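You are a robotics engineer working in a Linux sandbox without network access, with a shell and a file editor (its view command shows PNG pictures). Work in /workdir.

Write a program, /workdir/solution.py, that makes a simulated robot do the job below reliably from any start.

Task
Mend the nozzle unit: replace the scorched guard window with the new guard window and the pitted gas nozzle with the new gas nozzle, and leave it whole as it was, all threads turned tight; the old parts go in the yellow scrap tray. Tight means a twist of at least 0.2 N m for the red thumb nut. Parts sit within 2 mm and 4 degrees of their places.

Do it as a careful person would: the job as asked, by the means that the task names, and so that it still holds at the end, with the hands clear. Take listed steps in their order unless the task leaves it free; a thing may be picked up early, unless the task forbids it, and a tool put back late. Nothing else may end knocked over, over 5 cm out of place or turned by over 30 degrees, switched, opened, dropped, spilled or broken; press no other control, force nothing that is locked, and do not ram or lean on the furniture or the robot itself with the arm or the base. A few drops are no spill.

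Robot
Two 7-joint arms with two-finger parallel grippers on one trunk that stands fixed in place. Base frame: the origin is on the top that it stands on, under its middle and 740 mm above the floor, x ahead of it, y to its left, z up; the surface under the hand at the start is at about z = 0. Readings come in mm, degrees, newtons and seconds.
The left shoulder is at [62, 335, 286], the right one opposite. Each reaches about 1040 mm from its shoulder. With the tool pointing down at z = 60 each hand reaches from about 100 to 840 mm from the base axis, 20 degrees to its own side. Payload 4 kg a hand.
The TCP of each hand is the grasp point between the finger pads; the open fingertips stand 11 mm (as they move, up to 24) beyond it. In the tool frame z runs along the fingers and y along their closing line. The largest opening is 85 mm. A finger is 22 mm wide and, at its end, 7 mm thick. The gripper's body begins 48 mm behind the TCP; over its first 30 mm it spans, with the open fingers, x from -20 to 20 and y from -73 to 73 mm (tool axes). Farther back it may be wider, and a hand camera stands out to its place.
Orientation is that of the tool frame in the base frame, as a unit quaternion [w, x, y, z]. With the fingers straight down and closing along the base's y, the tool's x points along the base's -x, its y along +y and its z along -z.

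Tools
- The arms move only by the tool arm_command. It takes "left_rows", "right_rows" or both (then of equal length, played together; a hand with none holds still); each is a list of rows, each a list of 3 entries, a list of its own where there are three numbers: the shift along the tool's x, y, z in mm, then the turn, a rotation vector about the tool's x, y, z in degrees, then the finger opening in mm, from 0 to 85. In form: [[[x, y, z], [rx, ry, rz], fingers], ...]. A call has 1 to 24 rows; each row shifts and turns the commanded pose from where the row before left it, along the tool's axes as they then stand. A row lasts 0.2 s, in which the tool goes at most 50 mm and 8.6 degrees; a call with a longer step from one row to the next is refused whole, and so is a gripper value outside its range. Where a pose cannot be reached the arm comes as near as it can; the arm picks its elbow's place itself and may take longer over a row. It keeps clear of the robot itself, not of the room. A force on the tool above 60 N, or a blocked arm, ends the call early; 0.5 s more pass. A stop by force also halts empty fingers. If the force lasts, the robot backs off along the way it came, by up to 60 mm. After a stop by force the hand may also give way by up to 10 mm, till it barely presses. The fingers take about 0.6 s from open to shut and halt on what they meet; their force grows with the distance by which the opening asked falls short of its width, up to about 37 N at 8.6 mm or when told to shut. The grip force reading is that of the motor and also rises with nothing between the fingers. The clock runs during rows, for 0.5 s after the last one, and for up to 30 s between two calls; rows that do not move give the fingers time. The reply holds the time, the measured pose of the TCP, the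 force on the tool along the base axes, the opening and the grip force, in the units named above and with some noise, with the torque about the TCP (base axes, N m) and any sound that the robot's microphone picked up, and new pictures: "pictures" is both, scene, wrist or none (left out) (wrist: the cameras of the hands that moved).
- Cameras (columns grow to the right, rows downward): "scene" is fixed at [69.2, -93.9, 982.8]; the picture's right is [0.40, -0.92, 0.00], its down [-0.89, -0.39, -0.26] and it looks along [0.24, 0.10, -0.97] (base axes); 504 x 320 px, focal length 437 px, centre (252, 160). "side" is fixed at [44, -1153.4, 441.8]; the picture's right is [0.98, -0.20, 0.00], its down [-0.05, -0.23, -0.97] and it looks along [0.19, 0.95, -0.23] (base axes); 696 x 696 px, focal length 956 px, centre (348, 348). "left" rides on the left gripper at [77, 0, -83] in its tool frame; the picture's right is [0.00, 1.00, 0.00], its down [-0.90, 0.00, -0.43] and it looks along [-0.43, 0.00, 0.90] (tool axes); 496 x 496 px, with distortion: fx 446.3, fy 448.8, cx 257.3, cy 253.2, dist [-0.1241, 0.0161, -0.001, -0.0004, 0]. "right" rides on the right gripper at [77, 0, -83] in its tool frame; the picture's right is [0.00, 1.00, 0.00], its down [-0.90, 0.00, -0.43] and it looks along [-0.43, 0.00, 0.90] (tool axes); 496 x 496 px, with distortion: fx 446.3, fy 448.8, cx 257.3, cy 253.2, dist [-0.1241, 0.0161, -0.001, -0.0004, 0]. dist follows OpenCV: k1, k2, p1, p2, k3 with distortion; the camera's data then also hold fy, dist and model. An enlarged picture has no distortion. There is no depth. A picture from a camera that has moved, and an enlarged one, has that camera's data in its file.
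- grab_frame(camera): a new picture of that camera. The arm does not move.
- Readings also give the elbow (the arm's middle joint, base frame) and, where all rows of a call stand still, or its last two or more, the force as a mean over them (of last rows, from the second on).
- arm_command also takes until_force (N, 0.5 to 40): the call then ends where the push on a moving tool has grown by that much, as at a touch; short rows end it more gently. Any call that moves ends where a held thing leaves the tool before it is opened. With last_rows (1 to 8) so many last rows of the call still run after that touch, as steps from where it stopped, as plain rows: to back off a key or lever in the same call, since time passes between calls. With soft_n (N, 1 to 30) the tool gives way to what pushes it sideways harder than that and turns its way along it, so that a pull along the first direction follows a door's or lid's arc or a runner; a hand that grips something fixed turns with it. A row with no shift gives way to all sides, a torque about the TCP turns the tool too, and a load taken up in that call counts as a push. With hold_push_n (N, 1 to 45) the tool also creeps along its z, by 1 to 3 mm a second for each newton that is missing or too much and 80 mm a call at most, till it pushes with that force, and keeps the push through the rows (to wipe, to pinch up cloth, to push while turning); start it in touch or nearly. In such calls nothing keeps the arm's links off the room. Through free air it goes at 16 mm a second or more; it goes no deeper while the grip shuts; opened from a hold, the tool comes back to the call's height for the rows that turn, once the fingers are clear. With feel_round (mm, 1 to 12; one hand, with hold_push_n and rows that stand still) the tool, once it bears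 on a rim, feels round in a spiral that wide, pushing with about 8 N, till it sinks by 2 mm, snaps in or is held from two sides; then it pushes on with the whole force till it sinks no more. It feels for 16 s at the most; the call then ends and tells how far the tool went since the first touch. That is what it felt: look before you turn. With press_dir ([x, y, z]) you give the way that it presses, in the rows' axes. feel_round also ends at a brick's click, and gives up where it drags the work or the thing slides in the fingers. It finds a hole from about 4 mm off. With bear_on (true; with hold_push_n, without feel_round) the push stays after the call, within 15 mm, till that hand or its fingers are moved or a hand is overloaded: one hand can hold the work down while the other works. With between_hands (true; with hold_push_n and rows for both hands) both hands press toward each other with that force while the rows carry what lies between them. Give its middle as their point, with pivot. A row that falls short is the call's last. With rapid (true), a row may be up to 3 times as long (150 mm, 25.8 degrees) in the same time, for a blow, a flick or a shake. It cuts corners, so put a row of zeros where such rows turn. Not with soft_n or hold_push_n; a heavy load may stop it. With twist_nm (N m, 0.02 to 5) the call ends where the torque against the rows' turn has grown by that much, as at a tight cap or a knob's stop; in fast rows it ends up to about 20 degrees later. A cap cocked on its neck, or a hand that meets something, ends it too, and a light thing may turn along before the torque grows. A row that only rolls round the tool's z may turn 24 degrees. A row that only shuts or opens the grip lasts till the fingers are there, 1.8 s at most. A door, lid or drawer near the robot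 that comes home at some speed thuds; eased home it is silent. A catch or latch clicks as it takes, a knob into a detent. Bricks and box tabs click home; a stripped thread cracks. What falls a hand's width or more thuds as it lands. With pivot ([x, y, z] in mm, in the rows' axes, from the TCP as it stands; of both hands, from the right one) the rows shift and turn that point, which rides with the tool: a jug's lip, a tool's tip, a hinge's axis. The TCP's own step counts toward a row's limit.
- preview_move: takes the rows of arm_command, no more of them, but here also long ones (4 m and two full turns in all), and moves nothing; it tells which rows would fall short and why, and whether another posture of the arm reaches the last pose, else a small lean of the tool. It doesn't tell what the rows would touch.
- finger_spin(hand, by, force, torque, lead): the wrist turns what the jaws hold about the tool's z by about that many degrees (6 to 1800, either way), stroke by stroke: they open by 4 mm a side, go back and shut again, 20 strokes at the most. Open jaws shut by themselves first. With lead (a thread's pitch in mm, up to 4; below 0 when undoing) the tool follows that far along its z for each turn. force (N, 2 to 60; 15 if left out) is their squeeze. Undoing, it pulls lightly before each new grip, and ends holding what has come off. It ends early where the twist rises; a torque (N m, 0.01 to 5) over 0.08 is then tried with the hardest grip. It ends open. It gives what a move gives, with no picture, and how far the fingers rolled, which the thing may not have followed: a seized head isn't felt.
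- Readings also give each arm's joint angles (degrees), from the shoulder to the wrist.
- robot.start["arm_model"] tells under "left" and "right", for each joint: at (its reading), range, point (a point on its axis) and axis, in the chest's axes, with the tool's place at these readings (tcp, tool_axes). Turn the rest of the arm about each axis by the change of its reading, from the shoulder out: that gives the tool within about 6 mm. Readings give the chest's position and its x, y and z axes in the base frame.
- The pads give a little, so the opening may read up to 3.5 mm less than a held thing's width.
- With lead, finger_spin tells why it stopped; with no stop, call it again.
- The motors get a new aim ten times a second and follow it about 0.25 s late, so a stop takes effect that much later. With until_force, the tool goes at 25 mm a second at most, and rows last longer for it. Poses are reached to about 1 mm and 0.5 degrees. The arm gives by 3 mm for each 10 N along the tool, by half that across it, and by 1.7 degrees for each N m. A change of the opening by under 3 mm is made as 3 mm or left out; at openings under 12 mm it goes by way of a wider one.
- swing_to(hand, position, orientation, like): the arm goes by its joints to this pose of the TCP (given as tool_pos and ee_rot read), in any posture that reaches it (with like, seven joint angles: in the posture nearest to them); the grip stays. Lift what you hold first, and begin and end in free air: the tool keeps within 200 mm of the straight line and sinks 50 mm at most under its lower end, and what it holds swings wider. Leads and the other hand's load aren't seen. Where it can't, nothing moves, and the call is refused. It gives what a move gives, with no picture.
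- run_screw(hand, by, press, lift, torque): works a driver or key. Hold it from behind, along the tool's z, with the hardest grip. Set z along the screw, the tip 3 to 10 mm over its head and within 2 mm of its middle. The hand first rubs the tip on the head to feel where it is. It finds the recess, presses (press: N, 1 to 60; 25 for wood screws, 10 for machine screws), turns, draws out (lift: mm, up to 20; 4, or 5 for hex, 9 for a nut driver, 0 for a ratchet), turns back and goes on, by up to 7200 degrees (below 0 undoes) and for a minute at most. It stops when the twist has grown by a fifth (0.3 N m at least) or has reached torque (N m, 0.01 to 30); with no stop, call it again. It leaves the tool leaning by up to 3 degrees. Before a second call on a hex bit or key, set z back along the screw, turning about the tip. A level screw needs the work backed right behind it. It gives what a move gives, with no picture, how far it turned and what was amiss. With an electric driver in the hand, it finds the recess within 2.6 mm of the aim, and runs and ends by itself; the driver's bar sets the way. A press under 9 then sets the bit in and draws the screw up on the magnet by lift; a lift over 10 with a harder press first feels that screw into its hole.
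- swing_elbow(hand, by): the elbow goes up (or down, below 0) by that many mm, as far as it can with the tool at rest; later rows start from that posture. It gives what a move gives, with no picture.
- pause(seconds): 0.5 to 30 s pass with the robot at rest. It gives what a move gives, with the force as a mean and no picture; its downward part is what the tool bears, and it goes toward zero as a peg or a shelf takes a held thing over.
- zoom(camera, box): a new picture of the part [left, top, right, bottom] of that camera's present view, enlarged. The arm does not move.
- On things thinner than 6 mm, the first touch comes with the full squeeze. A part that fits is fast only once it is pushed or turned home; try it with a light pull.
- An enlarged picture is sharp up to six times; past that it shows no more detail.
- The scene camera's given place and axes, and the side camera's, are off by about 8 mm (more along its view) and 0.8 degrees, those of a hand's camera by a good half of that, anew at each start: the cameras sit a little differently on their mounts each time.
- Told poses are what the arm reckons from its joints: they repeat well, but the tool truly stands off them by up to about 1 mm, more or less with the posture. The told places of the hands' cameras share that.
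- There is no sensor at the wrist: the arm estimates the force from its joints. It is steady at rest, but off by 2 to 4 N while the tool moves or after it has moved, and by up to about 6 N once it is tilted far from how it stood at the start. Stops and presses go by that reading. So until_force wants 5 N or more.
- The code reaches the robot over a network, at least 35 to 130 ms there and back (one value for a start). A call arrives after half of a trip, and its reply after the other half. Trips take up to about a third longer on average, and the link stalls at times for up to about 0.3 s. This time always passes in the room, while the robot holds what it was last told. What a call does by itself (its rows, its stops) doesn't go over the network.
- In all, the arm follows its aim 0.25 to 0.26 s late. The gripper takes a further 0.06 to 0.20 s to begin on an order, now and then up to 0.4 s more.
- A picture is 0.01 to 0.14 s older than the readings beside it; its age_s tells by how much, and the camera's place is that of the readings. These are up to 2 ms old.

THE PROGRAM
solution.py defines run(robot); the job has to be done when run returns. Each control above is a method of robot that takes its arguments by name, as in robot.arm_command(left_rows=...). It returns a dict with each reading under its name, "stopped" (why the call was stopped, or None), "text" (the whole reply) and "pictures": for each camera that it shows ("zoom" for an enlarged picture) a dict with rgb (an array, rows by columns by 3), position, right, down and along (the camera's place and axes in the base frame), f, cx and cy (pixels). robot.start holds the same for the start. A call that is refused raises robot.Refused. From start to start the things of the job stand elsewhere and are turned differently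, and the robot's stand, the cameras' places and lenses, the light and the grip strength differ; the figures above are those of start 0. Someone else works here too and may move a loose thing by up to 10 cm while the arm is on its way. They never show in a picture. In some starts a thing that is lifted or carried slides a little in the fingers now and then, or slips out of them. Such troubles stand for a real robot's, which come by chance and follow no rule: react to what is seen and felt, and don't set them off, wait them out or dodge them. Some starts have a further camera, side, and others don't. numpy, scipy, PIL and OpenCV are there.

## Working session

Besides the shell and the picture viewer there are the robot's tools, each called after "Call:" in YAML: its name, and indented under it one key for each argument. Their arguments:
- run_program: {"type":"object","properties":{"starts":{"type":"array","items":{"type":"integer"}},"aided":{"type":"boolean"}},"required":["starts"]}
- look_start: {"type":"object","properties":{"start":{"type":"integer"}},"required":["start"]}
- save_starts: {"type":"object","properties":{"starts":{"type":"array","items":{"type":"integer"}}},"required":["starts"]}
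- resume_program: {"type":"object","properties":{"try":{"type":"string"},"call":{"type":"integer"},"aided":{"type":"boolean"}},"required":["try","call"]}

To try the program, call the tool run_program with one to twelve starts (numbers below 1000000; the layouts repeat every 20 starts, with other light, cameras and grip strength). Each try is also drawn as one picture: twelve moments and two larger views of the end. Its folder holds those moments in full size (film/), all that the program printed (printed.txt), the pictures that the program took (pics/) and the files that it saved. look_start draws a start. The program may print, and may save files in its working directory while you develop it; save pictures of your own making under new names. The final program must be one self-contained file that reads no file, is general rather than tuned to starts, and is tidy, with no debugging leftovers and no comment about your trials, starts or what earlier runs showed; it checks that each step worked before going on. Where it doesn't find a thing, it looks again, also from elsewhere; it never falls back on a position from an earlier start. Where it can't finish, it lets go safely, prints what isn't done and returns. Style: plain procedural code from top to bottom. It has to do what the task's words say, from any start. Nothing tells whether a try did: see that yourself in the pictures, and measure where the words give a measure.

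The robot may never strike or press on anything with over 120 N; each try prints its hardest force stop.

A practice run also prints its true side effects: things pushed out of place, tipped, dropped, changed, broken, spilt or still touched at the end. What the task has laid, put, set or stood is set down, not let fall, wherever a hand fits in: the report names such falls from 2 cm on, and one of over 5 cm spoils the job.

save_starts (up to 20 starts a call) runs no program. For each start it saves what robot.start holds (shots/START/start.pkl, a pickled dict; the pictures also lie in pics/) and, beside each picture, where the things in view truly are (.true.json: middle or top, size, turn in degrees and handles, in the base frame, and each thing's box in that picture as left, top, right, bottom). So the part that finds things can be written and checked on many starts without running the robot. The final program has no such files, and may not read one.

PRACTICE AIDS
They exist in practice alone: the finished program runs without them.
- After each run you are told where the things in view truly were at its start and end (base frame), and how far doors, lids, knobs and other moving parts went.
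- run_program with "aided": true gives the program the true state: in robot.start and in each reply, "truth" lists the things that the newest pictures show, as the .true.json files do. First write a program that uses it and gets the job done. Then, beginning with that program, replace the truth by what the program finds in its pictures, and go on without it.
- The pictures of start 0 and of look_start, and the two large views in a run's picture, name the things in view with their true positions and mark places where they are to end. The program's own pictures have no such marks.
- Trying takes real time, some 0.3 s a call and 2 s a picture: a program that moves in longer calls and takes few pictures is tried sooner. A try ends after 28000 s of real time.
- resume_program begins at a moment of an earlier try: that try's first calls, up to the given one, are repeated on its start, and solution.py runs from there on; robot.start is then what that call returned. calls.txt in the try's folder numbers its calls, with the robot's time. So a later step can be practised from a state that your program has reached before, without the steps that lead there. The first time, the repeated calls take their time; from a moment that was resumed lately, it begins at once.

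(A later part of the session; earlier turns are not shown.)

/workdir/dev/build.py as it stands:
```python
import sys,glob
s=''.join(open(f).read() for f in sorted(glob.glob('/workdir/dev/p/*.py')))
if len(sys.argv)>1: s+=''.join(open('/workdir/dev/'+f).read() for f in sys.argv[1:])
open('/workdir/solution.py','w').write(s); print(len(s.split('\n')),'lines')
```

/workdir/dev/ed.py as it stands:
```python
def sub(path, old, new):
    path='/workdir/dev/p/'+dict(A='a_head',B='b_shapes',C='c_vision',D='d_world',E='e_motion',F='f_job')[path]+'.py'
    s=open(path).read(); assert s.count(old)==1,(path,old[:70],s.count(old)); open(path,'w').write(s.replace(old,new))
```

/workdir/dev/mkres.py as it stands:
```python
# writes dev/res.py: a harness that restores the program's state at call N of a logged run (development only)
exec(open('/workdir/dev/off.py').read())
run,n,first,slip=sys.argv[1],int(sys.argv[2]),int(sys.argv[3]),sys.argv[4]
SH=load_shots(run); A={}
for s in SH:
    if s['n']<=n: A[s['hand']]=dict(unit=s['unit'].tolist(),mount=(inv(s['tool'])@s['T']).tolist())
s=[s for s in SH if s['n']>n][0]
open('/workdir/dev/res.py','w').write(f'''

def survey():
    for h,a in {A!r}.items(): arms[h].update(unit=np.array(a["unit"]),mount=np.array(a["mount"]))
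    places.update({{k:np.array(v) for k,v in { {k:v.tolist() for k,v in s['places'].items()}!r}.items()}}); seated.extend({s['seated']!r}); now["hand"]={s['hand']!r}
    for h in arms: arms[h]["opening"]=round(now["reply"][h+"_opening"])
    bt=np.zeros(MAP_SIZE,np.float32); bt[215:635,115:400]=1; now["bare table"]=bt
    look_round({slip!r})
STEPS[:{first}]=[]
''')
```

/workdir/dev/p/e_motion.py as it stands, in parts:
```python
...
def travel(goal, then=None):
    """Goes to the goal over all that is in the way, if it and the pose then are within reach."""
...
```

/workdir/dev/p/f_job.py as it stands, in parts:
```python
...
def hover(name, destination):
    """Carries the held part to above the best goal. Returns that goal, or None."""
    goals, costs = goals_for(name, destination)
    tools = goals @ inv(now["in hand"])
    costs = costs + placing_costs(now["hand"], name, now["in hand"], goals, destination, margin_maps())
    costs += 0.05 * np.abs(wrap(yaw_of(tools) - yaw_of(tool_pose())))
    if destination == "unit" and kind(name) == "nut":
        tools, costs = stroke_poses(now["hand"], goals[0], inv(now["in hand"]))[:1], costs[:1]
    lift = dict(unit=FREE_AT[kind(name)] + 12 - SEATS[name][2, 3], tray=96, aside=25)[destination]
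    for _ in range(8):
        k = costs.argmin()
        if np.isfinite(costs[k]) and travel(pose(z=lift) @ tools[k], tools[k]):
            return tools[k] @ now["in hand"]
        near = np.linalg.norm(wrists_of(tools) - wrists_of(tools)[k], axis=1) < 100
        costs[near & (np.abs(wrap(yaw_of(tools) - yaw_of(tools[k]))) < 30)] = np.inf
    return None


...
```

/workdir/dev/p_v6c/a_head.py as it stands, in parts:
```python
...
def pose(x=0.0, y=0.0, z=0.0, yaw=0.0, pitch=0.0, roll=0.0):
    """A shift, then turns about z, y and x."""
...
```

```bash
cd /workdir; python3 - <<'E'
exec(open('/workdir/dev/ed.py').read())
sub('F','''    for _ in range(8):
        k = costs.argmin()
        if np.isfinite(costs[k]) and travel(pose(z=lift) @ tools[k], tools[k]):
''','''    for _ in range(8):
        if not np.isfinite(costs).any():
            break
        k = costs.argmin()
        if travel(pose(z=lift) @ tools[k], tools[k]):
''')
E
python3 dev/mkres.py 032_start307 373 11 "second nut"; python3 dev/build.py dbg.py res.py; cat dev/fake.py | head -50; cat dev/dbg.py
```

```text
1661 lines
import sys,pickle,json,glob,time
exec(''.join(open(f).read() for f in sorted(glob.glob('/workdir/dev/p/*.py'))))
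np.set_printoptions(precision=0,suppress=True,linewidth=200)
class R:
    class Refused(Exception): pass
    def __init__(s,st):
        s.start=st; s.r=dict(st,stopped=None); s.t=0; s.calls=0; s.pics=0; s.T={}
        for h in('left','right'):
            q=st[h+'_ee_rot']; T=pose(*st[h+'_tool_pos']); T[:3,:3]=Rotation.from_quat([*q[1:],q[0]]).as_matrix(); s.T[h]=T
    def preview_move(s,**k): return dict(text='every row is in reach')
    def finger_spin(s,**k): return dict(s.r,stopped="twist")
    def swing_elbow(s,**k): return s.r
    def swing_to(s,**k): return s.r
    def arm_command(s,left_rows=None,right_rows=None,until_force=None,**k):
        h='left' if left_rows else 'right'; rows=left_rows or right_rows; s.calls+=1; s.t+=0.7; stop=None
        assert len(rows)<=24
        for p,r,o in rows:
            assert np.linalg.norm(p)<=50 and (np.linalg.norm(r)<=8.6 or (r[0]==0==r[1] and abs(r[2])<=24)),(p,r)
            D=pose(*p); D[:3,:3]=Rotation.from_rotvec(r,degrees=True).as_matrix(); s.T[h]=s.T[h]@D; s.t+=0.2
            d,b,ro=posture(h,s.T[h][None])
            if not(250<d[0]<730 and b[0]<116 and abs(ro[0])<172): print('     !! reach',h,s.T[h][:3,3],d,b,ro)
        T=s.T[h]; j=list(s.r[h+'_joint angles']); j[6]=posture(h,T[None])[2][0]*(1 if h=='right' else -1)
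        s.r=dict(s.r); s.r.update({h+'_tool_pos':T[:3,3].copy(),h+'_ee_rot':np.roll(Rotation.from_matrix(T[:3,:3]).as_quat(),1),h+'_joint angles':j,h+'_opening':max(o,W[0]),h+'_wrist_torque':[0,0,.3]})
        return s.r
W=[26]
def look(): now['robot'].pics+=1; return dict(tool=tool_pose())
def still_there(sh,n,s): return True
def measure_held(s): return True
def remeasure_unit(s): pass
def back_in_seat(s,n):
    if places[n][2,3]<50: return False
    del places[n]; seated.append(n); return True
def find(n): pass
def on_thread():
    C[0]+=1; return now['held'] is not None or C[0]%4!=0
C=[0]
_ap=approach
def approach(name,hand,grip):
    W[0]=GRIPS[kind(name)][0]-1; C[0]=0; r=_ap(name,hand,grip); T=tool_pose(); e=Rotation.from_matrix(T[:3,:3]).as_euler('ZYX',degrees=True)
    OUT.append(f"{name[:5]}{name[-3:]} {hand[0].upper()} {e[0]:.0f}/{e[1]:.0f}"); return r
_lg=let_go
def let_go(G):
    n=now['held']; T=tool_pose(); _lg(G)
    OUT[-1]+=f">{places[n][0,3]:.0f},{places[n][1,3]:.0f} {yaw_of(T):.0f}"
def calibrate(hand,g):
    use(hand); views,costs=views_of(hand,[*g[:2,3],70],225); rolls=posture(hand,views)[2]
    for roll in sorted((-115, 0, 115), key=lambda roll: roll * (1 if hand == "left" else -1)):
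        k=np.argmin(np.abs(rolls-roll)+1e3*np.isinf(costs)); travel(views[k])
        if abs(rolls[k]-roll)>15: print('   calib roll',hand,roll,rolls[k])
    return True


# ================= debug wrapper (development only)
import time as _time, traceback as _tb, pickle as _pk, builtins as _bi
import warnings as _w; _w.simplefilter("ignore")
np.set_printoptions(precision=1, suppress=True, linewidth=250)
_LOG = open("log.txt", "w"); _D = [0]; _N = [0]; _TR = {}; _SHOTS = []
_NAMES = {"new window": "new guard window", "old window": "scorched guard window", "new nozzle": "new gas nozzle", "old nozzle": "pitted gas nozzle",
          "block": "cross jet block", "retainer": "nozzle retainer", "first nut": "red thumb nut", "second nut": "red thumb nut", "tray": "yellow scrap tray"}
def _log(*a):
    _LOG.write("%3d %6.1f " % (_N[0], now.get("reply", {}).get("t", 0)) + "  " * _D[0] + " ".join(map(str, a)) + "\n"); _LOG.flush()
def _s(x):
    if isinstance(x, np.ndarray) and x.shape == (4, 4):
        e = Rotation.from_matrix(x[:3, :3]).as_euler("ZYX", degrees=True)
        return "<%.1f %.1f %.1f|%.1f %.1f %.1f>" % (*x[:3, 3], *e)
    if isinstance(x, dict): return "shot"
    if isinstance(x, (tuple, list)): return "(" + ",".join(_s(y) for y in x[:6]) + (",..%d" % len(x) if len(x) > 6 else "") + ")"
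    if isinstance(x, (float, np.floating)): return "%.2f" % x
    return str(x)
def _truth(name, T):
    c = [t for t in _TR.get(_NAMES.get(name), []) if "centre" in t]
    if not c or T is None: return ""
    h = dict(HEIGHTS, tray=30)[kind(name)]; mid = apply(T, np.array([[0, 0, h / 2]]))[0]
    t = min(c, key=lambda t: np.linalg.norm(mid - t["centre"]))
    return "ERR %s yaw %.1f tilt %s" % (mid - t["centre"], 0 if kind(name) in ROUND else wrap(2 * (yaw_of(T) - t["yaw"])) / 2, t.get("tilt"))
def _trace(fname, enter=True, extra=None):
    f = globals()[fname]
    def g(*a, **k):
        if enter: _log(fname, *map(_s, a))
        _D[0] += 1; t0 = _time.process_time()
        try: r = f(*a, **k)
        finally: _D[0] -= 1
        _log("->" if enter else fname + " " + " ".join(_s(x) for x in a[:2]) + " ->", fname if enter else "", _s(r), extra(a, r) if extra else "", "" if enter else "cpu %.1f" % (_time.process_time() - t0))
        return r
    globals()[fname] = g
for _f in "bring drag_clear pull_clear pick approach unscrew screw_on insert line_up set_down find park survey look_over lower_onto hover".split():
    if _f in globals(): _trace(_f)
_trace("measure", False, lambda a, r: _truth(a[1], r[0]) + " raw %.2f" % _FIT[0])
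_trace("spot", False, lambda a, r: _s(places.get(a[1])) + _truth(a[1], places.get(a[1])))
_trace("calibrate", True, lambda a, r: _s(inv(arms[a[0]]["told mount"]) @ arms[a[0]].get("mount", np.eye(4))) + _s(arms[a[0]]["unit"]))
_trace("remeasure_unit", False, lambda a, r: _s(where("stand")) + " raw %.2f" % _FIT[0])
_trace("measure_held", False, lambda a, r: _s(inv(now["in hand"])))
_trace("take", False, lambda a, r: _s(inv(now["in hand"])))
for _f in "spot_unit plan_grips still_there on_thread back_in_seat travel".split():
    if _f in globals(): _trace(_f, False)
_FIT = [0]; _fe = fit_edges
def fit_edges(*a, **k):
    r = _fe(*a, **k); _FIT[0] = r[1]; return r
_look = look
def look(*a, **k):
    shot = _look(*a, **k)
    _SHOTS.append(dict(n=_N[0], hand=now["hand"], T=shot["T"], tool=shot["tool"], opening=reading("opening"), held=now["held"], in_hand=now.get("in hand"),
                       places=dict(places), seated=list(seated), unit=arms[now["hand"]].get("unit"), truth=dict(_TR),
                       pic=dict(now["reply"]["pictures"][now["hand"]], rgb=cv2.imencode(".png", now["reply"]["pictures"][now["hand"]]["rgb"])[1])))
    return shot
def print(*a):
    _log("PRINT", *a)
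    if not str(a[0]).startswith("done"): _bi.print("[%d]" % _N[0], *a)
class _Robot:
    def __init__(s, r): s.r = r; s.start = r.start; s.Refused = r.Refused; s.note(r.start)
    def note(s, r):
        new = {}
        for t in r.get("truth") or []: new.setdefault(t["name"], []).append(t)
        _TR.update(new)
    def __getattr__(s, name):
        def call(**k):
            _N[0] += 1
            r = getattr(s.r, name)(**k); s.note(r); h = now["hand"]
            if name == "preview_move":
                if "every row is in reach" not in r["text"]: _log("* preview", r["text"][:400])
            elif h + "_tool_pos" in r:
                now["reply"] = r; rows = k.get(h + "_rows", [])
                _log("*", h[0].upper(), name[:9], len(rows), {a: b for a, b in k.items() if "rows" not in a and a not in ("hand", "position", "orientation")} or "", _s(tool_pose()),
                     "o %.1f" % r[h + "_opening"], "F", np.array(r[h + "_force"]), "Tz %.2f" % r[h + "_wrist_torque"][2], "j7 %.0f" % r[h + "_joint angles"][6], "el %.0f,%.0f,%.0f" % tuple(r[h + "_elbow"]),
                     "STOP " + str(r["stopped"]) if r["stopped"] else "", " / ".join(l for l in r["text"].split("\n") if any(w in l.lower() for w in ("sound", "heard", "short", "thud", "crack", "felt", "rolled")))[:300])
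            else: _log("*", name)
            return r
        return call
_gu = give_up
def give_up():
    _log(_tb.format_exc()); _gu()
_run = run
def run(robot):
    try: _run(_Robot(robot))
    except Exception:
        _log(_tb.format_exc()); _bi.print(_tb.format_exc()[-700:])
    _bi.print("t=%.0f calls=%d cpu=%.0f" % (now["reply"]["t"], _N[0], _time.process_time()))
    _pk.dump(_SHOTS, open("shots.pkl", "wb"))
```

Call:
resume_program:
  try: "032_start307"
  call: 373
  aided: true

```text
start 307: the program ran to its end; ended at 1402 s after 291 calls; force stops 0; side effects: none; picture: runs/033_start307/film.png
truly, at the start (base frame, mm): new guard window middle [191.0, -124.0, 7.0], turned 13.0 degrees; cross jet block middle [185.0, 30.0, 79.0], turned -90.0 degrees; new gas nozzle middle [177.0, 260.0, 24.0], turned -86.0 degrees; nozzle retainer middle [185.0, 30.0, 95.0], turned -90.0 degrees; red thumb nut middle [185.0, 82.0, 106.0], turned -90.0 degrees; red thumb nut middle [185.0, -22.0, 106.0], turned -90.0 degrees; pitted gas nozzle middle [185.0, 30.0, 110.0], turned -90.0 degrees; yellow scrap tray top [252.0, -277.0, 4.0], turned -57.0 degrees; nozzle unit leaflet middle [396.0, 117.0, 133.0], turned -75.0 degrees; yellow scrap tray middle [252.0, -277.0, 15.0], turned -57.0 degrees
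truly, at the end (base frame, mm): new guard window middle [191.0, -124.0, 7.0], turned 13.0 degrees; cross jet block middle [185.0, 30.0, 79.0], turned -90.0 degrees; new gas nozzle middle [177.0, 260.0, 24.0], turned -86.0 degrees; nozzle retainer middle [185.0, 30.0, 95.0], turned -90.0 degrees; red thumb nut middle [185.0, 82.0, 106.0], turned 159.0 degrees; red thumb nut middle [185.0, -22.0, 106.0], turned 107.0 degrees; pitted gas nozzle middle [185.0, 30.0, 110.0], turned -90.0 degrees; yellow scrap tray top [252.0, -277.0, 4.0], turned -57.0 degrees
[287] stopped: the old nozzle is nowhere to be seen
[287] not done: the last look into the tray
t=1402 calls=291 cpu=152
```

```bash
cd /workdir; grep -v '\* [LR] ' runs/033_start307/log.txt | grep -v 'measure\|spot\|travel' | cut -c1-170 | head -70; python3 dev/mkres.py 032_start316 373 11 "second nut"; python3 dev/build.py dbg.py res.py
```

```text
  0  732.4 find second nut
  0  732.4   look_over (183.46,86.90,0) 240
  3  734.6   -> look_over shot  
  3  734.6   back_in_seat shot second nut ->  False  cpu 0.0
  3  734.6 -> find None  
  3  734.6 look_over (252.65,-278.57,0) 240
  7  746.5 -> look_over shot  
  7  746.5 back_in_seat shot tray ->  False  cpu 0.0
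  7  746.5 look_over (191.65,-124.93,0) 240
 10  750.6 -> look_over shot  
 10  750.6 back_in_seat shot new window ->  False  cpu 0.0
 10  750.6 look_over (177.02,259.94,0) 240
 13  758.7 -> look_over shot  
 13  758.7 back_in_seat shot new nozzle ->  False  cpu 0.0
 13  758.7 bring second nut unit
 13  758.7   pick second nut unit 0
 13  758.7     plan_grips second nut unit ->  ()  cpu 0.2
 13  758.7     plan_grips second nut aside ->  ((left,<2.1 -11.8 -10.5|-80.0 -40.0 -0.0>),(right,<2.1 11.8 -10.5|80.0 -40.0 -0.0>),(right,<0.0 0.0 -9.0|120.0 0.0 -0.0>),(
 13  758.7     approach second nut left <2.1 -11.8 -10.5|-80.0 -40.0 -0.0>
 13  758.7       park
 17  775.9       -> park None  
 22  784.9       still_there shot second nut ->  True  cpu 0.1
 24  786.9       still_there shot second nut ->  True  cpu 0.1
 26  789.4       still_there shot second nut ->  True  cpu 0.0
 26  789.4     -> approach True  
 27  791.0     take second nut <2.1 -11.8 -10.5|-80.0 -40.0 -0.0> ->  None <-0.0 -12.2 -10.3|-90.0 -40.0 -0.0> cpu 0.0
 29  792.7   -> pick True  
 29  792.7   screw_on second nut
 29  792.7     line_up second nut
 29  792.7       hover second nut unit
 29  792.7       -> hover None  
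 29  792.7     -> line_up None  
 29  792.7   -> screw_on False  
 29  792.7   screw_on second nut
 29  792.7     line_up second nut
 29  792.7       hover second nut unit
 29  792.7       -> hover None  
 29  792.7     -> line_up None  
 29  792.7   -> screw_on False  
 29  792.7   set_down second nut aside
 29  792.7     hover second nut aside
 30  792.7         * preview left hand would fall short: row 2, 3, 4, 5, 6, 7, 8, 9, 10, 11, 12, 13, 14, 15, 16 (row 2: the arm would meet the robot's body; short by 15.0
 32  796.0         * preview left hand would fall short: row 2, 3, 4, 5, 6, 7, 8, 9, 10, 12 (row 2: the arm would meet the robot's body; short by 8.0 mm and 3.0 degrees; 
 35  805.4     -> hover <440.6 -238.6 13.5|140.0 0.0 -90.0>  
 36  806.2     lower_onto <440.6 -238.6 13.5|140.0 0.0 -90.0>
 38  809.6     -> lower_onto True  
 41  812.4     back_in_seat shot second nut ->  False  cpu 0.0
 41  812.4     still_there shot second nut ->  False  cpu 1.2
 41  812.4   -> set_down True  
 41  812.4   pick second nut unit 0
 41  812.4     plan_grips second nut unit ->  ()  cpu 0.2
 41  812.4     plan_grips second nut aside ->  ((right,<-2.7 -15.4 25.4|80.0 -57.0 180.0>),(left,<-0.0 -18.7 14.3|-90.0 -90.0 0.0>),(left,<-0.0 -18.7 14.3|90.0 90.0 0.0>)
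 41  812.4     approach second nut right <-2.7 -15.4 25.4|80.0 -57.0 180.0>
 41  812.4       park
 44  826.5       -> park None  
 48  833.2       still_there shot second nut ->  True  cpu 0.1
 50  835.4       still_there shot second nut ->  True  cpu 0.1
 52  838.3       still_there shot second nut ->  True  cpu 2.8
 52  838.3     -> approach True  
 53  842.3     take second nut <-2.7 -15.4 25.4|80.0 -57.0 180.0> ->  None <-0.0 -16.6 26.2|90.0 -57.0 180.0> cpu 0.0
 55  844.0   -> pick True  
 55  844.0   screw_on second nut
 55  844.0     line_up second nut
 55  844.0       hover second nut unit
 55  844.0       -> hover None  
 55  844.0     -> line_up None  
 55  844.0   -> screw_on False  
 55  844.0   screw_on second nut
 55  844.0     line_up second nut
 55  844.0       hover second nut unit
1661 lines
```

Call:
resume_program:
  try: "032_start316"
  call: 373
  aided: true

```text
start 316: the program ran to its end; ended at 1433 s after 371 calls; force stops 0; side effects: none; picture: runs/034_start316/film.png
truly, at the start (base frame, mm): new guard window middle [120.0, -1.0, 7.0], turned -2.0 degrees; cross jet block middle [235.0, -120.0, 79.0], turned -90.0 degrees; new gas nozzle middle [130.0, 112.0, 24.0], turned 63.0 degrees; nozzle retainer middle [235.0, -120.0, 95.0], turned -90.0 degrees; red thumb nut middle [235.0, -68.0, 106.0], turned -90.0 degrees; red thumb nut middle [235.0, -172.0, 106.0], turned -90.0 degrees; pitted gas nozzle middle [235.0, -120.0, 110.0], turned -90.0 degrees; yellow scrap tray top [215.0, -416.0, 4.0], turned -76.0 degrees; nozzle unit leaflet middle [430.0, -103.0, 133.0], turned -86.0 degrees; yellow scrap tray middle [215.0, -416.0, 15.0], turned -76.0 degrees
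truly, at the end (base frame, mm): new guard window middle [120.0, -1.0, 7.0], turned -2.0 degrees; cross jet block middle [235.0, -120.0, 79.0], turned -90.0 degrees; new gas nozzle middle [130.0, 112.0, 24.0], turned 63.0 degrees; nozzle retainer middle [235.0, -120.0, 95.0], turned -90.0 degrees; red thumb nut middle [235.0, -68.0, 106.0], turned -169.0 degrees; red thumb nut middle [235.0, -172.0, 106.0], turned 179.0 degrees; pitted gas nozzle middle [235.0, -120.0, 110.0], turned -90.0 degrees; yellow scrap tray top [215.0, -416.0, 4.0], turned -76.0 degrees
[15] the second nut can't be gripped where it lies and is dragged clear
[83] the second nut slipped out of the fingers
[154] the second nut can't be gripped where it lies and is dragged clear
[367] stopped: the old nozzle is nowhere to be seen
[367] not done: the last look into the tray
t=1433 calls=371 cpu=154
```

```bash
cd /workdir; sed -n 50,90p dev/fake.py; nproc; grep -n "slipped" -B12 -A3 runs/034_start316/log.txt | cut -c1-220 | head -50
```

```text
    return True
def look_at_scene():
    park(); p=now['robot'].start['pictures']['scene']; return make_shot(p,camera_pose(p))
def spot_unit(*a): t=TR['nozzle retainer']; return pose(*t['centre'][:2],yaw=t['yaw'])
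_spot=spot
def spot(shot,name,*a,**k):
    if name=='tray' and name in places: return True
    t=TR.get({'leaflet':'nozzle unit leaflet','tray':'yellow scrap tray','new window':'new guard window','new nozzle':'new gas nozzle'}[name])
    if t is None: return _spot(shot,name,*a,**k)
    places[name]=pose(*t['centre'][:2],yaw=t['yaw'])@(pose(0,-29.5,132.5,roll=63) if name=='leaflet' else pose()); return True
_lo=lower_onto
def lower_onto(g): move(g@inv(now['in hand'])); return True
import builtins
def print(*a):
    if not str(a[0]).startswith('done'): builtins.print(*a)
for i in map(int,sys.argv[1:]):
    st=pickle.load(open(f'/workdir/shots/{i}/start.pkl','rb')); TR={}; OUT=[]
    for f in sorted(glob.glob(f'/workdir/shots/{i}/pics/*.true.json')):
        for t in json.load(open(f))['things']:
            if 'centre' in t: TR[t['name']]=t
    now.clear(); arms.clear(); places.clear(); seated.clear(); r=R(st); t0=time.time(); run(r)
    print(i,f't={r.t:.0f} calls={r.calls} pics={r.pics} cpu={time.time()-t0:.0f}',' | '.join(OUT))
2
495- 74  813.0   set_down second nut aside
496- 74  813.0     hover second nut aside
497- 75  813.0         * preview left hand would fall short: row 12, 13, 14, 15, 16 (row 12: joint 5, 7 at its end (1 is at the shoulder); short by 22.0 mm and 14.0 degrees; another posture of the arm reaches the last po
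498- 76  814.9         * L swing_elb 0 {'by': 300} <242.1 40.8 40.7|60.1 40.2 180.0> o 27.5 F [ 0.  -1.2  1.3] Tz -0.15 j7 -8 el 352,280,584  
499- 77  814.9         * preview left hand would fall short: row 12, 13, 14, 15, 16 (row 12: joint 5, 7 at its end (1 is at the shoulder); short by 22.0 mm and 14.0 degrees; another posture of the arm reaches the last po
500- 77  814.9       travel <344.0 -360.8 50.0|-30.0 -50.0 180.0> <344.0 -360.8 25.0|-30.0 -50.0 180.0> ->  False  cpu 0.0
501- 78  814.9         * preview left hand would fall short: row 14, 15, 16 (row 14: joint 6 at its end (1 is at the shoulder); short by 12.0 mm and 4.0 degrees; another posture of the arm reaches the last pose)
502- 79  816.2         * L swing_elb 0 {'by': 300} <242.2 40.8 40.7|60.1 40.2 180.0> o 27.5 F [ 0.8 -0.8  2.3] Tz -0.21 j7 -5 el 338,245,590  
503- 80  816.2         * preview left hand would fall short: row 14, 15, 16 (row 14: joint 6 at its end (1 is at the shoulder); short by 12.0 mm and 4.0 degrees; another posture of the arm reaches the last pose)
504- 80  816.2       travel <541.1 162.6 50.0|110.0 -50.0 180.0> <541.1 162.6 25.0|110.0 -50.0 180.0> ->  False  cpu 0.1
505- 82  822.3         * L arm_comma 24  <487.5 164.2 325.4|-89.6 -39.3 -179.9> o 27.5 F [0.4 0.1 0.8] Tz -0.33 j7 102 el 195,382,681  
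506- 83  824.9         * L arm_comma 12  <515.9 196.5 87.4|-110.0 -50.2 179.8> o 0.0 F [ 1.2 -0.2  2.9] Tz -0.51 j7 133 el 387,465,514 STOP stopped in row 11 (left hand): the held thing left the tool; the commanded pose 
507: 83  824.9   PRINT the second nut slipped out of the fingers
508- 84  826.1   * L arm_comma 3  <516.2 196.7 87.6|-110.0 -50.2 179.8> o 0.0 F [1.  0.3 1.4] Tz -0.49 j7 133 el 387,465,514  
509- 85  827.2   * L arm_comma 1  <516.2 196.7 87.6|-110.0 -50.2 179.8> o 38.0 F [1.  0.2 1.4] Tz -0.49 j7 133 el 387,465,514  
510- 85  827.2   find second nut
```

```bash
cd /workdir; time (for i in $(seq 0 19); do echo $i; done | xargs -P 4 -I{} sh -c 'timeout 500 python3 dev/fake.py {} > /tmp/fake_{}.txt 2>&1'); for i in $(seq 0 19); do echo "== $i: $(grep -c '!!' /tmp/fake_$i.txt) reach warnings; $(grep -i 'stopped\|not done\|Error' /tmp/fake_$i.txt | head -2)"; tail -1 /tmp/fake_$i.txt | cut -c1-150; done
```

```text
== 0: 0 reach warnings; 
0 t=551 calls=274 pics=70 cpu=16 firstnut R -82/0>210,130 170 | seconnut R -91/0>160,55 170 | retainer R 90/0>160,-70 90 | old nzle R 90/15>257,-259 4
== 1: 1 reach warnings; 
1 t=498 calls=261 pics=70 cpu=14 firstnut R -84/0>185,80 170 | seconnut R -92/-0>210,-45 150 | retainer R 90/-0>160,180 30 | old nzle R 40/0>383,-174 
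== 2: 0 reach warnings; 
2 t=506 calls=264 pics=70 cpu=15 firstnut R -79/0>185,80 170 | seconnut R -90/0>210,180 170 | retainer R 90/0>310,230 150 | old nzle R 130/15>264,-257
== 3: 0 reach warnings; 
3 t=505 calls=264 pics=70 cpu=16 firstnut R -99/0>470,-140 30 | seconnut R -106/0>570,-140 70 | retainer R 0/0>345,-215 30 | old nzle R 30/0>704,-85 -
== 4: 0 reach warnings; 
4 t=501 calls=262 pics=70 cpu=16 firstnut R -87/0>185,55 170 | seconnut R -97/0>185,-45 110 | retainer R 90/-0>235,230 120 | old nzle R 120/15>302,-32
== 5: 0 reach warnings; 
5 t=526 calls=265 pics=70 cpu=16 firstnut R -79/0>160,55 170 | seconnut R -86/0>210,180 170 | retainer R 90/0>385,-145 -0 | old nzle L -50/0>160,-106 
== 6: 1 reach warnings; 
6 t=498 calls=261 pics=70 cpu=13 firstnut R -91/0>460,55 130 | seconnut R -103/0>210,-70 150 | retainer R 90/-0>260,180 60 | old nzle R 60/-0>318,-261
== 7: 0 reach warnings; 
7 t=535 calls=270 pics=70 cpu=13 firstnut R -67/0>160,180 150 | seconnut R -72/0>285,-95 110 | retainer R 90/-0>435,-195 -0 | old nzle L -70/0>235,-25
== 8: 0 reach warnings; 
8 t=536 calls=271 pics=70 cpu=16 firstnut R -87/0>210,55 150 | seconnut R -97/0>335,130 130 | retainer L -90/0>185,-95 -90 | old nzle L -90/-15>370,-3
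== 9: 0 reach warnings; 
9 t=529 calls=267 pics=70 cpu=16 firstnut R -74/0>285,-20 130 | seconnut R -79/0>360,5 90 | retainer R 90/0>235,305 30 | old nzle L -40/0>216,-198 -78
== 10: 0 reach warnings; 
10 t=500 calls=262 pics=70 cpu=14 firstnut R -87/0>210,55 150 | seconnut R -97/-0>435,130 150 | retainer R 90/-0>235,155 150 | old nzle R 140/-0>296,-
== 11: 0 reach warnings; 
11 t=527 calls=267 pics=70 cpu=14 firstnut R -87/0>210,55 150 | seconnut R -97/0>210,-45 150 | retainer R 90/0>160,180 60 | old nzle L -50/0>228,-233 
== 12: 0 reach warnings; 
12 t=525 calls=268 pics=70 cpu=18 firstnut R -87/0>210,-20 150 | seconnut R -97/0>435,-145 110 | retainer R 90/0>185,105 60 | old nzle L -50/0>221,-21
== 13: 0 reach warnings; 
13 t=527 calls=266 pics=70 cpu=16 firstnut R -87/0>310,130 150 | seconnut R -97/0>185,130 170 | retainer L -90/-0>160,-120 -150 | old nzle L -140/-0>3
== 14: 0 reach warnings; 
14 t=553 calls=275 pics=70 cpu=16 firstnut R -82/0>285,130 130 | seconnut R -91/0>160,130 170 | retainer L -90/-0>185,-170 -30 | old nzle R 50/0>440,-
== 15: 0 reach warnings; 
15 t=519 calls=266 pics=70 cpu=15 firstnut R -79/0>160,55 170 | seconnut R -86/0>160,-45 110 | retainer R 90/0>260,305 60 | old nzle R 60/0>275,-154 9
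== 16: 0 reach warnings; 
16 t=560 calls=272 pics=70 cpu=15 firstnut R -84/0>235,30 130 | seconnut R -98/0>235,130 170 | retainer L -90/0>210,-270 0 | old nzle L -50/-15>207,-3
== 17: 0 reach warnings; 
17 t=536 calls=268 pics=70 cpu=16 firstnut R -87/0>235,105 150 | seconnut R -97/0>360,-170 50 | retainer R 90/0>235,255 60 | old nzle L -50/0>211,-256
== 18: 0 reach warnings; 
18 t=499 calls=262 pics=70 cpu=14 firstnut R -87/-0>335,130 130 | seconnut R -97/-0>210,80 170 | retainer R 90/-0>185,-45 60 | old nzle R 60/-0>309,-1
== 19: 0 reach warnings; 
19 t=530 calls=269 pics=70 cpu=15 firstnut R -82/0>210,130 170 | seconnut R -91/0>385,-120 110 | retainer R 90/0>285,205 120 | old nzle L -60/0>233,-3
real	1m24.855s
user	2m42.471s
sys	0m4.178s
```

```bash
cd /workdir; grep '!!' /tmp/fake_1.txt /tmp/fake_6.txt; cp -r dev/p dev/p_v7; python3 dev/build.py; cp solution.py dev/final_v7.py; awk 'length>120' solution.py | wc -l; python3 -m pyflakes solution.py 2>&1 | head; python3 -c "import ast;ast.parse(open('solution.py').read())"; cat dev/p/b_shapes.py dev/p/c_vision.py
```

```text
/tmp/fake_1.txt:     !! reach left [456. 296. 349.] [545.] [83.] [-175.]
/tmp/fake_6.txt:     !! reach right [ 450. -304.  341.] [535.] [81.] [176.]
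1564 lines
0
python3.13: No module named pyflakes
# ---------------------------------------------------------------- shapes

def prism(z0, z1, r, r_top=None, size=None, at=(0, 0), hole=False, rims="tb"):
    """A cylinder, a cone or, with size, a box with corner radius r; rims names its sharp edges."""
    half = (0.0, 0.0) if size is None else (size[0] / 2 - r, size[1] / 2 - r)
    return dict(z=(z0, z1), r=(r, r if r_top is None else r_top), half=half, at=at,
                hole=hole, rims=rims)


def box(x0, x1, y0, y1, z0, z1, rims=""):
    return prism(z0, z1, 0.5, size=(abs(x1 - x0), abs(y1 - y0)),
                 at=((x0 + x1) / 2, (y0 + y1) / 2), rims=rims)


STUDS = ((-52, 0), (52, 0))
STUD_TOP = 106.0
# Each shape begins with its widest prism; holes follow what they are cut from.
SHAPES = {
    "nut": [prism(5, 16, 13.5), prism(0, 5, 8, rims="b"), prism(0, 16, 4.3, hole=True)],
    "window": [prism(0, 14, 21), prism(0, 4.5, 17, hole=True, rims="b"), prism(9.5, 14, 17, hole=True, rims="t")],
    "pane": [prism(5, 12, 16)],
    "nozzle": [prism(0, 6, 17), prism(6, 26, 13, rims="b"), prism(26, 48, 13, 6.5, rims="t"),
               prism(0, 48, 4.3, hole=True, rims="t"), prism(0, 26, 10.5, hole=True, rims="b")],
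    "retainer": [prism(0, 6, 14, size=(132, 54)), prism(0, 6, 14, hole=True)]
                + [prism(0, 6, 4.8, at=at, hole=True, rims="t") for at in STUDS],
    "block": [prism(0, 26, 14, size=(132, 54)), prism(20, 26, 17.9, hole=True, rims="t"),
              prism(10, 20, 10.8, hole=True), prism(0, 10, 21.8, hole=True, rims="b")]
             + [prism(0, 26, 4.8, at=at, hole=True) for at in STUDS],
    "stand": [prism(0, 6, 0.5, size=(130, 96), rims="t"), prism(6, 56, 30, rims=""),
              prism(54, 66, 14, size=(132, 54)), prism(62, 66, 21.8, hole=True, rims="t")]
             + [prism(66, STUD_TOP, 4, at=at, rims="") for at in STUDS],
    "tray": [prism(0, 30, 9, 12, size=(144, 124)), prism(4, 30, 9, size=(144, 124), hole=True, rims="t")],
    "leaflet": [prism(0, 2, 0.5, size=(420, 297), rims="t")],
}
HEIGHTS = {"nut": 16, "window": 14, "nozzle": 48, "block": 26, "retainer": 6}
# For each kind of part: width between the pads, opening to pass over it, fingertips' height over its foot.
GRIPS = {"nut": (27, 38, 3.3), "window": (42, 56, 5.5), "nozzle": (26, 44, 8.0),
         "block": (54, 68, 6.0), "retainer": (54, 68, 1.2)}
# The ways in which a thing can rest on a level face, the usual one first.
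RESTS = {
    "nut": [pose(), pose(0, 9, 13.5, roll=90), pose(0, -9, 13.5, roll=-90), pose(z=16, roll=180)],
    "window": [pose(), pose(0, 7, 21, roll=90), pose(0, -7, 21, roll=-90)],
    "nozzle": [pose(), pose(0, 20, 17.85, roll=101.3), pose(0, -20, 17.85, roll=-101.3)],
    "block": [pose(), pose(-13, 0, 66, pitch=90), pose(13, 0, 66, pitch=-90), pose(z=26, roll=180),
              pose(0, 13, 27, roll=90), pose(0, -13, 27, roll=-90)],
    "retainer": [pose()], "tray": [pose()], "leaflet": [pose(z=132.5, roll=63)],
}
# Some ways in which a fallen plate can lean on something.
LEANS = [pose(z=66 * abs(np.sin(np.radians(a))), pitch=a) for a in (-28, -12, 12, 28)]
LEANS += [pose(z=27 * abs(np.sin(np.radians(a))), roll=a) for a in (-32, -15, 15, 32)]

# Bounds on log(red / green), log(blue / green) and log brightness, all relative to the table top.
COLOURS = {
    "table": ((-0.05, -0.07, -0.9), (0.05, 0.06, 0.6)),
    "red": ((0.6, -0.3, -9.0), (9.0, 0.5, 9.0)),
    "blue": ((-9.0, 0.38, -9.0), (-0.3, 9.0, 9.0)),
    "white": ((-0.14, 0.065, -1.0), (0.04, 0.25, 9.0)),
    "copper": ((0.2, -0.7, -1.25), (0.85, 0.12, 9.0)),
    "brass": ((-0.12, -1.2, -1.0), (0.24, -0.1, 9.0)),
    "glass": ((-0.27, 0.17, -0.7), (-0.1, 0.35, 0.0)),
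    "yellow": ((-0.05, -9.0, -9.0), (0.33, -0.3, 9.0)),
    "burnt": ((0.04, -0.65, -9.0), (0.55, 0.14, -0.75)),
    "brown": ((0.06, -0.6, -9.0), (0.5, 0.08, -0.45)),
}


def fingertip(opening):
    """How far the fingertips stand beyond the TCP."""
    return 24.2 - 57.15 * (1 - np.sqrt(1 - ((opening / 2 - 6) / 57.15) ** 2))


def hand_shape(opening):
    tip, y = fingertip(opening), opening / 2
    shape = [box(-11, 11, s * y, s * (y + 7), tip - 38, tip) for s in (-1, 1)]
    shape += [box(-11, 11, s * (y + 7), s * (y + 14), tip - 38, tip - 6) for s in (-1, 1)]
    shape += [box(-18, 18, s * y, s * (y + 33), tip - 62, tip - 38) for s in (-1, 1)]
    return shape + [box(-20, 20, -73, 73, -85, -48), prism(-340, -60, 48, rims=""),
                    box(55, 102, -18, 18, -115, -68), box(-64, -40, -18, 18, -122, -78),
                    box(40, 87, -47, 47, -162, -133)]


def outline(part, level, step):
    """Evenly spaced points round the lower (0) or upper (1) rim of a prism."""
    turn = np.radians(np.repeat([0, 90, 180, 270], 10) + np.tile(np.linspace(0, 90, 10), 4))
    corners = np.repeat([[1, 1], [-1, 1], [-1, -1], [1, -1]], 10, axis=0) * part["half"]
    line = part["at"] + corners + part["r"][level] * np.c_[np.cos(turn), np.sin(turn)]
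    line = np.vstack([line, line[:1]])
    along = np.r_[0, np.cumsum(np.linalg.norm(np.diff(line, axis=0), axis=1))]
    s = np.linspace(0, along[-1], max(16, int(along[-1] / step)), endpoint=False)
    return np.c_[np.interp(s, along, line[:, 0]), np.interp(s, along, line[:, 1]),
                 np.full(len(s), float(part["z"][level]))]


def inside(shape, points, skin=0.0):
    """Which points lie in the shape, deeper than skin."""
    solid = np.zeros(points.shape[:-1], bool)
    for part in shape:
        (z0, z1), (r0, r1) = part["z"], part["r"]
        depth = -skin if part["hole"] else skin
        layer = (points[..., 2] > z0 + min(depth, 0)) & (points[..., 2] < z1 - min(depth, 0))
        p = points[layer]
        out = np.maximum(np.abs(p[:, :2] - part["at"]) - part["half"], 0)
        layer[layer] = np.hypot(*out.T) < r0 + (r1 - r0) * (p[:, 2] - z0) / (z1 - z0) - depth
        solid = solid & ~layer if part["hole"] else solid | layer
    return solid


def filling(shape, count):
    """Up to count points strewn through the shape."""
    rims = np.vstack([outline(part, level, 10) for part in shape for level in (0, 1)])
    points = np.random.default_rng(0).uniform(rims.min(axis=0), rims.max(axis=0), (8 * count, 3))
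    return points[inside(shape, points)][:count]


def sharp_edges(shape, eye, step):
    """Points and directions along a shape's rims, and along its outline as seen from eye."""
    points, directions = [], []
    for part in shape:
        for level in (0, 1):
            if "bt"[level] in part["rims"]:
                rim = outline(part, level, step)
                points.append(rim)
                directions.append(np.roll(rim, -1, axis=0) - np.roll(rim, 1, axis=0))
        (z0, z1), (r0, r1) = part["z"], part["r"]
        towards = eye[:2] - part["at"]
        cosine = (r0 + (r1 - r0) * (eye[2] - z0) / (z1 - z0)) / (np.hypot(*towards) + 1e-6)
        if part["rims"] and not part["hole"] and not any(part["half"]) and abs(cosine) < 1:
            for turn in np.arctan2(towards[1], towards[0]) + np.array([-1, 1]) * np.arccos(cosine):
                ends = np.c_[part["at"] + np.outer([r0, r1], [np.cos(turn), np.sin(turn)]), [z0, z1]]
                share = np.linspace(0.1, 0.9, max(2, int((z1 - z0) / step)))[:, None]
                points.append(ends[0] + share * (ends[1] - ends[0]))
                directions.append(np.repeat([ends[1] - ends[0]], len(share), axis=0))
    return np.vstack(points), unit_length(np.vstack(directions))


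# ---------------------------------------------------------------- pictures

def camera_pose(picture):
    T = pose(*picture["position"])
    T[:3, :3] = Rotation.from_matrix(np.c_[picture["right"], picture["down"], picture["along"]]).as_matrix()
    return T


def make_shot(picture, T):
    """A picture taken from pose T, with the maps that the searches and fits work on."""
    rgb = picture["rgb"].astype(np.float32)
    soft = cv2.GaussianBlur(np.log(rgb + 30), (0, 0), 0.8)
    gx, gy = (cv2.Sobel(soft, -1, dx, 1 - dx) / 8 for dx in (1, 0))
    energy = (gx * gx + gy * gy).sum(axis=2)
    faint = float(np.clip(3 * np.sqrt(np.median(energy)), 0.02, 0.04))
    grain = np.dstack([(gx * gx - gy * gy).sum(axis=2), 2 * (gx * gy).sum(axis=2)])
    grain = cv2.GaussianBlur(grain / (energy[..., None] + 4 * faint ** 2), (0, 0), 1.0)
    red, green, blue = np.moveaxis(np.log(cv2.GaussianBlur(rgb, (0, 0), 0.8) + 12), 2, 0)
    tint = np.dstack([red - green, blue - green, (red + green + blue) / 3])
    beige = tint[cv2.inRange(tint, (-0.1, -0.3, 4.4), (0.16, -0.07, 5.6)) > 0]
    table = np.median(beige, axis=0) if len(beige) > 2000 else np.float32([0.04, -0.14, 5.15])
    return dict(T=T, f=np.array([picture["f"], picture.get("fy", picture["f"])]),
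                c=np.array([picture["cx"], picture["cy"]]), dist=picture.get("dist", np.zeros(5)),
                size=np.array(rgb.shape[1::-1]), soft=soft, faint=faint, grain=grain,
                tint=tint - table, fingers=[])


def project(shot, points):
    q = (points - shot["T"][:3, 3]) @ shot["T"][:3, :3]
    x, y = (np.clip(q[..., k] / np.maximum(q[..., 2], 1e-3), -1.2, 1.2) for k in (0, 1))
    k1, k2, p1, p2, k3 = shot["dist"]
    r2 = x * x + y * y
    gain = 1 + r2 * (k1 + r2 * (k2 + r2 * k3))
    return shot["c"] + shot["f"] * np.stack([x * gain + 2 * p1 * x * y + p2 * (r2 + 2 * x * x),
                                             y * gain + 2 * p2 * x * y + p1 * (r2 + 2 * y * y)], axis=-1)


def in_picture(shot, uv):
    return np.all((uv > 4) & (uv < shot["size"] - 5), axis=-1)


def pixels(image, uv):
    index = np.rint(uv).astype(int)
    return image[np.clip(index[..., 1], 0, image.shape[0] - 1), np.clip(index[..., 0], 0, image.shape[1] - 1)]


def fill(image, uv, value):
    cv2.fillConvexPoly(image, cv2.convexHull(np.rint(uv).astype(np.int32)), float(value))


def in_sight(shot, points, bodies):
    """Which points the camera sees past the bodies, a list of (shape, pose)."""
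    seen = in_picture(shot, project(shot, points))
    rays = shot["T"][:3, 3] - points[seen]
    steps = np.r_[0.7, 1.5, np.arange(3.0, 60, 2.5), np.arange(60.0, 280, 5)]
    steps = np.minimum(steps, np.linalg.norm(rays, axis=1)[:, None] - 40)
    samples = points[seen, None] + unit_length(rays)[:, None] * steps[..., None]
    hidden = np.zeros(len(rays), bool)
    for shape, T in bodies:
        hidden |= inside(shape, apply(inv(T), samples), skin=0.1).any(axis=1)
    seen[seen] = ~hidden
    return seen


def visible_edges(shot, bodies, others):
    """The points on the bodies' edges that are in sight, and their normals in the picture."""
    eye = shot["T"][:3, 3]
    points, directions = [], []
    for shape, T in bodies:
        step = np.clip(np.linalg.norm(eye - T[:3, 3]) / 70, 1.5, 5)
        p, d = sharp_edges(shape, apply(inv(T), eye[None])[0], step)
        points.append(apply(T, p))
        directions.append(d @ T[:3, :3].T)
    points, directions = np.vstack(points), np.vstack(directions)
    seen = in_sight(shot, points, bodies + others)
    points, directions = points[seen], directions[seen]
    along = unit_length(project(shot, points + 0.2 * directions) - project(shot, points))
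    return points, along[:, ::-1] * [1, -1]


def edge_scores(shot, points, normals, moves):
    """How well the edge points lie on like-running picture edges after each of the moves."""
    doubled = np.c_[normals[:, 0] ** 2 - normals[:, 1] ** 2, 2 * normals[:, 0] * normals[:, 1]]
    grain = pixels(shot["grain"], project(shot, apply(moves, points)))
    return (grain * doubled).sum(axis=-1).mean(axis=-1)


def edge_offsets(shot, uv, normals, reach):
    """Pixels along each normal to the nearest clear edge, and that edge's weight."""
    s = np.arange(-reach - 1.0, reach + 1.01, 0.5)
    grid = (uv[:, None] + normals[:, None] * s[:, None]).astype(np.float32)
    profile = cv2.remap(shot["soft"], grid, None, cv2.INTER_LINEAR, borderMode=cv2.BORDER_REPLICATE)
    slope = np.linalg.norm(profile[:, 2:] - profile[:, :-2], axis=2)
    before, here, after, s = slope[:, :-2], slope[:, 1:-1], slope[:, 2:], s[2:-2]
    merit = np.sqrt(here) * ((here >= before) & (here > after)) * np.exp(-(s / reach) ** 2)
    best = np.arange(len(uv)), merit.argmax(axis=1)
    shift = 0.25 * (after - before)[best] / np.maximum((2 * here - before - after)[best], 1e-6)
    weight = np.clip(here[best] / shot["faint"] - 0.5, 0, 1) * (merit[best] > 0)
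    return s[best[1]] + np.clip(shift, -0.25, 0.25), weight


def fit_edges(shot, bodies, others, frame, spans, play):
    """The rigid move that lays the bodies' edges on the picture's, and the share of them that fit.

    Moves are x, y, z, yaw, pitch, roll in frame. They are tried on a grid within
    spans first, then refined; play is how far each is likely to be off."""
    points, normals = visible_edges(shot, bodies, others)
    if len(points) < 25:
        return np.eye(4), 0.0
    back = inv(frame)
    uv = project(shot, points)
    nudges = np.array([frame @ pose(*row) @ back for row in 0.01 * np.eye(6)])
    shifts = (project(shot, apply(nudges, points)) - uv) / 0.01
    steps = 2.5 / (np.sqrt(((shifts * normals).sum(axis=2) ** 2).mean(axis=1) * 2) + 1e-6)
    while np.prod(2 * np.ceil(spans / steps) + 1) > 60000:
        steps *= 1.1
    axes = [np.linspace(-span, span, 2 * int(np.ceil(span / step)) + 1) for span, step in zip(spans, steps)]
    grid = np.stack(np.meshgrid(*axes), axis=-1).reshape(-1, 6)
    moves = np.tile(np.eye(4), (len(grid), 1, 1))
    moves[:, :3, :3] = Rotation.from_euler("ZYX", grid[:, 3:], degrees=True).as_matrix()
    moves[:, :3, 3] = grid[:, :3]
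    few = slice(None, None, 1 + len(points) // 200)
    scores = np.concatenate([edge_scores(shot, points[few], normals[few], frame @ moves[k:k + 2000] @ back)
                             for k in range(0, len(moves), 2000)])
    x = grid[np.argmax(scores - 0.02 * ((grid / (np.array(spans) + 1e-6)) ** 2).sum(axis=1))]
    stiffness = 9.0 / np.maximum(play, 1e-3) ** 2
    for reach in (4, 3, 2.5, 2.5):
        move = frame @ pose(*x) @ back
        if reach != 2.5:
            points, normals = visible_edges(shot, [(shape, move @ T) for shape, T in bodies], others)
            if len(points) < 25:
                return np.eye(4), 0.0
            points = apply(inv(move), points)
        uv = project(shot, apply(move, points))
        offset, weight = edge_offsets(shot, uv, normals, reach)
        nudges = np.array([frame @ pose(*(x + row)) @ back for row in 0.01 * np.eye(6)])
        J = ((project(shot, apply(nudges, points)) - uv) * normals).sum(axis=2).T / 0.01
        change = np.zeros(6)
        for _ in range(5):
            w = weight / (1 + ((offset - J @ change) / (0.3 * reach)) ** 2) ** 2
            change = np.linalg.solve(J.T * w @ J + np.diag(stiffness), J.T * w @ offset - stiffness * x)
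        x = x + change
    return frame @ pose(*x) @ back, float(np.mean(weight * (np.abs(offset - J @ change) < 1.5)))


def colour_map(shot, colours):
    """1 where the picture has one of the named colours, else 0."""
    masks = [cv2.inRange(shot["tint"], *COLOURS[colour]) for colour in colours.split()]
    return np.any(masks, axis=0).astype(np.float32)


def colour_hits(shot, shape, colour, ground, rest, yaws, centre, radius, others):
    """The poses, turned from rest and within radius of centre, that best cover the colour, with scores.

    Round the shape there should be the ground colour or, with none given, any but its own."""
    unknown = np.ones(shot["size"][::-1], np.uint8)
    unknown[1:-1, 1:-1] = 0
    for other, T in others:
        for part in other:
            rims = apply(T, np.vstack([outline(part, level, 20) for level in (0, 1)]))
            if not part["hole"]:
                fill(unknown, project(shot, rims), 1)
    match = colour_map(shot, colour) * (1 - unknown)
    alien = (1 - colour_map(shot, ground)) * (1 - unknown) if ground else match
    step = np.clip(shape[0]["half"][0] / 15 + 2.5, 2.5, 12)
    span = np.arange(-radius, radius + step, step)
    grid = np.stack(np.meshgrid(centre[0] + span, centre[1] + span, [0.0]), axis=-1)[:, :, 0]
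    body = apply(rest, filling(shape, 120))
    ring = apply(rest, outline(dict(shape[0], r=np.add(shape[0]["r"], 1.5 * step)), 1, 2.5 * step))
    if shape is SHAPES["nozzle"] and rest[2, 2] < 0.5:      # lying, it reaches far out of the ring round its flange
        ring = body.mean(axis=0) + outline(prism(0, 0, 20, size=(42, 62)), 0, 2.5 * step)
    spots = grid[cv2.blur(pixels(match, project(shot, grid + body.mean(axis=0))), (11, 11)) > 0.1]
    scores = np.zeros((len(spots), len(yaws)))
    for k, yaw in enumerate(yaws):
        for points, evidence in ((body, match + 0.4 * unknown), (ring, -0.3 * match - 0.5 * alien - 0.15 * unknown)):
            uv = project(shot, apply(pose(yaw=yaw), points) + spots[:, None])
            scores[:, k] += pixels(evidence, uv).mean(axis=1)
    hits = []
    while len(hits) < 12 and scores.size and scores.max() > 0.25:
        best, k = np.unravel_index(scores.argmax(), scores.shape)
        hits.append((pose(*spots[best], yaw=yaws[k]) @ rest, scores[best, k]))
        scores[np.linalg.norm(spots - spots[best], axis=1) < 5 * step] = 0
    return hits
```

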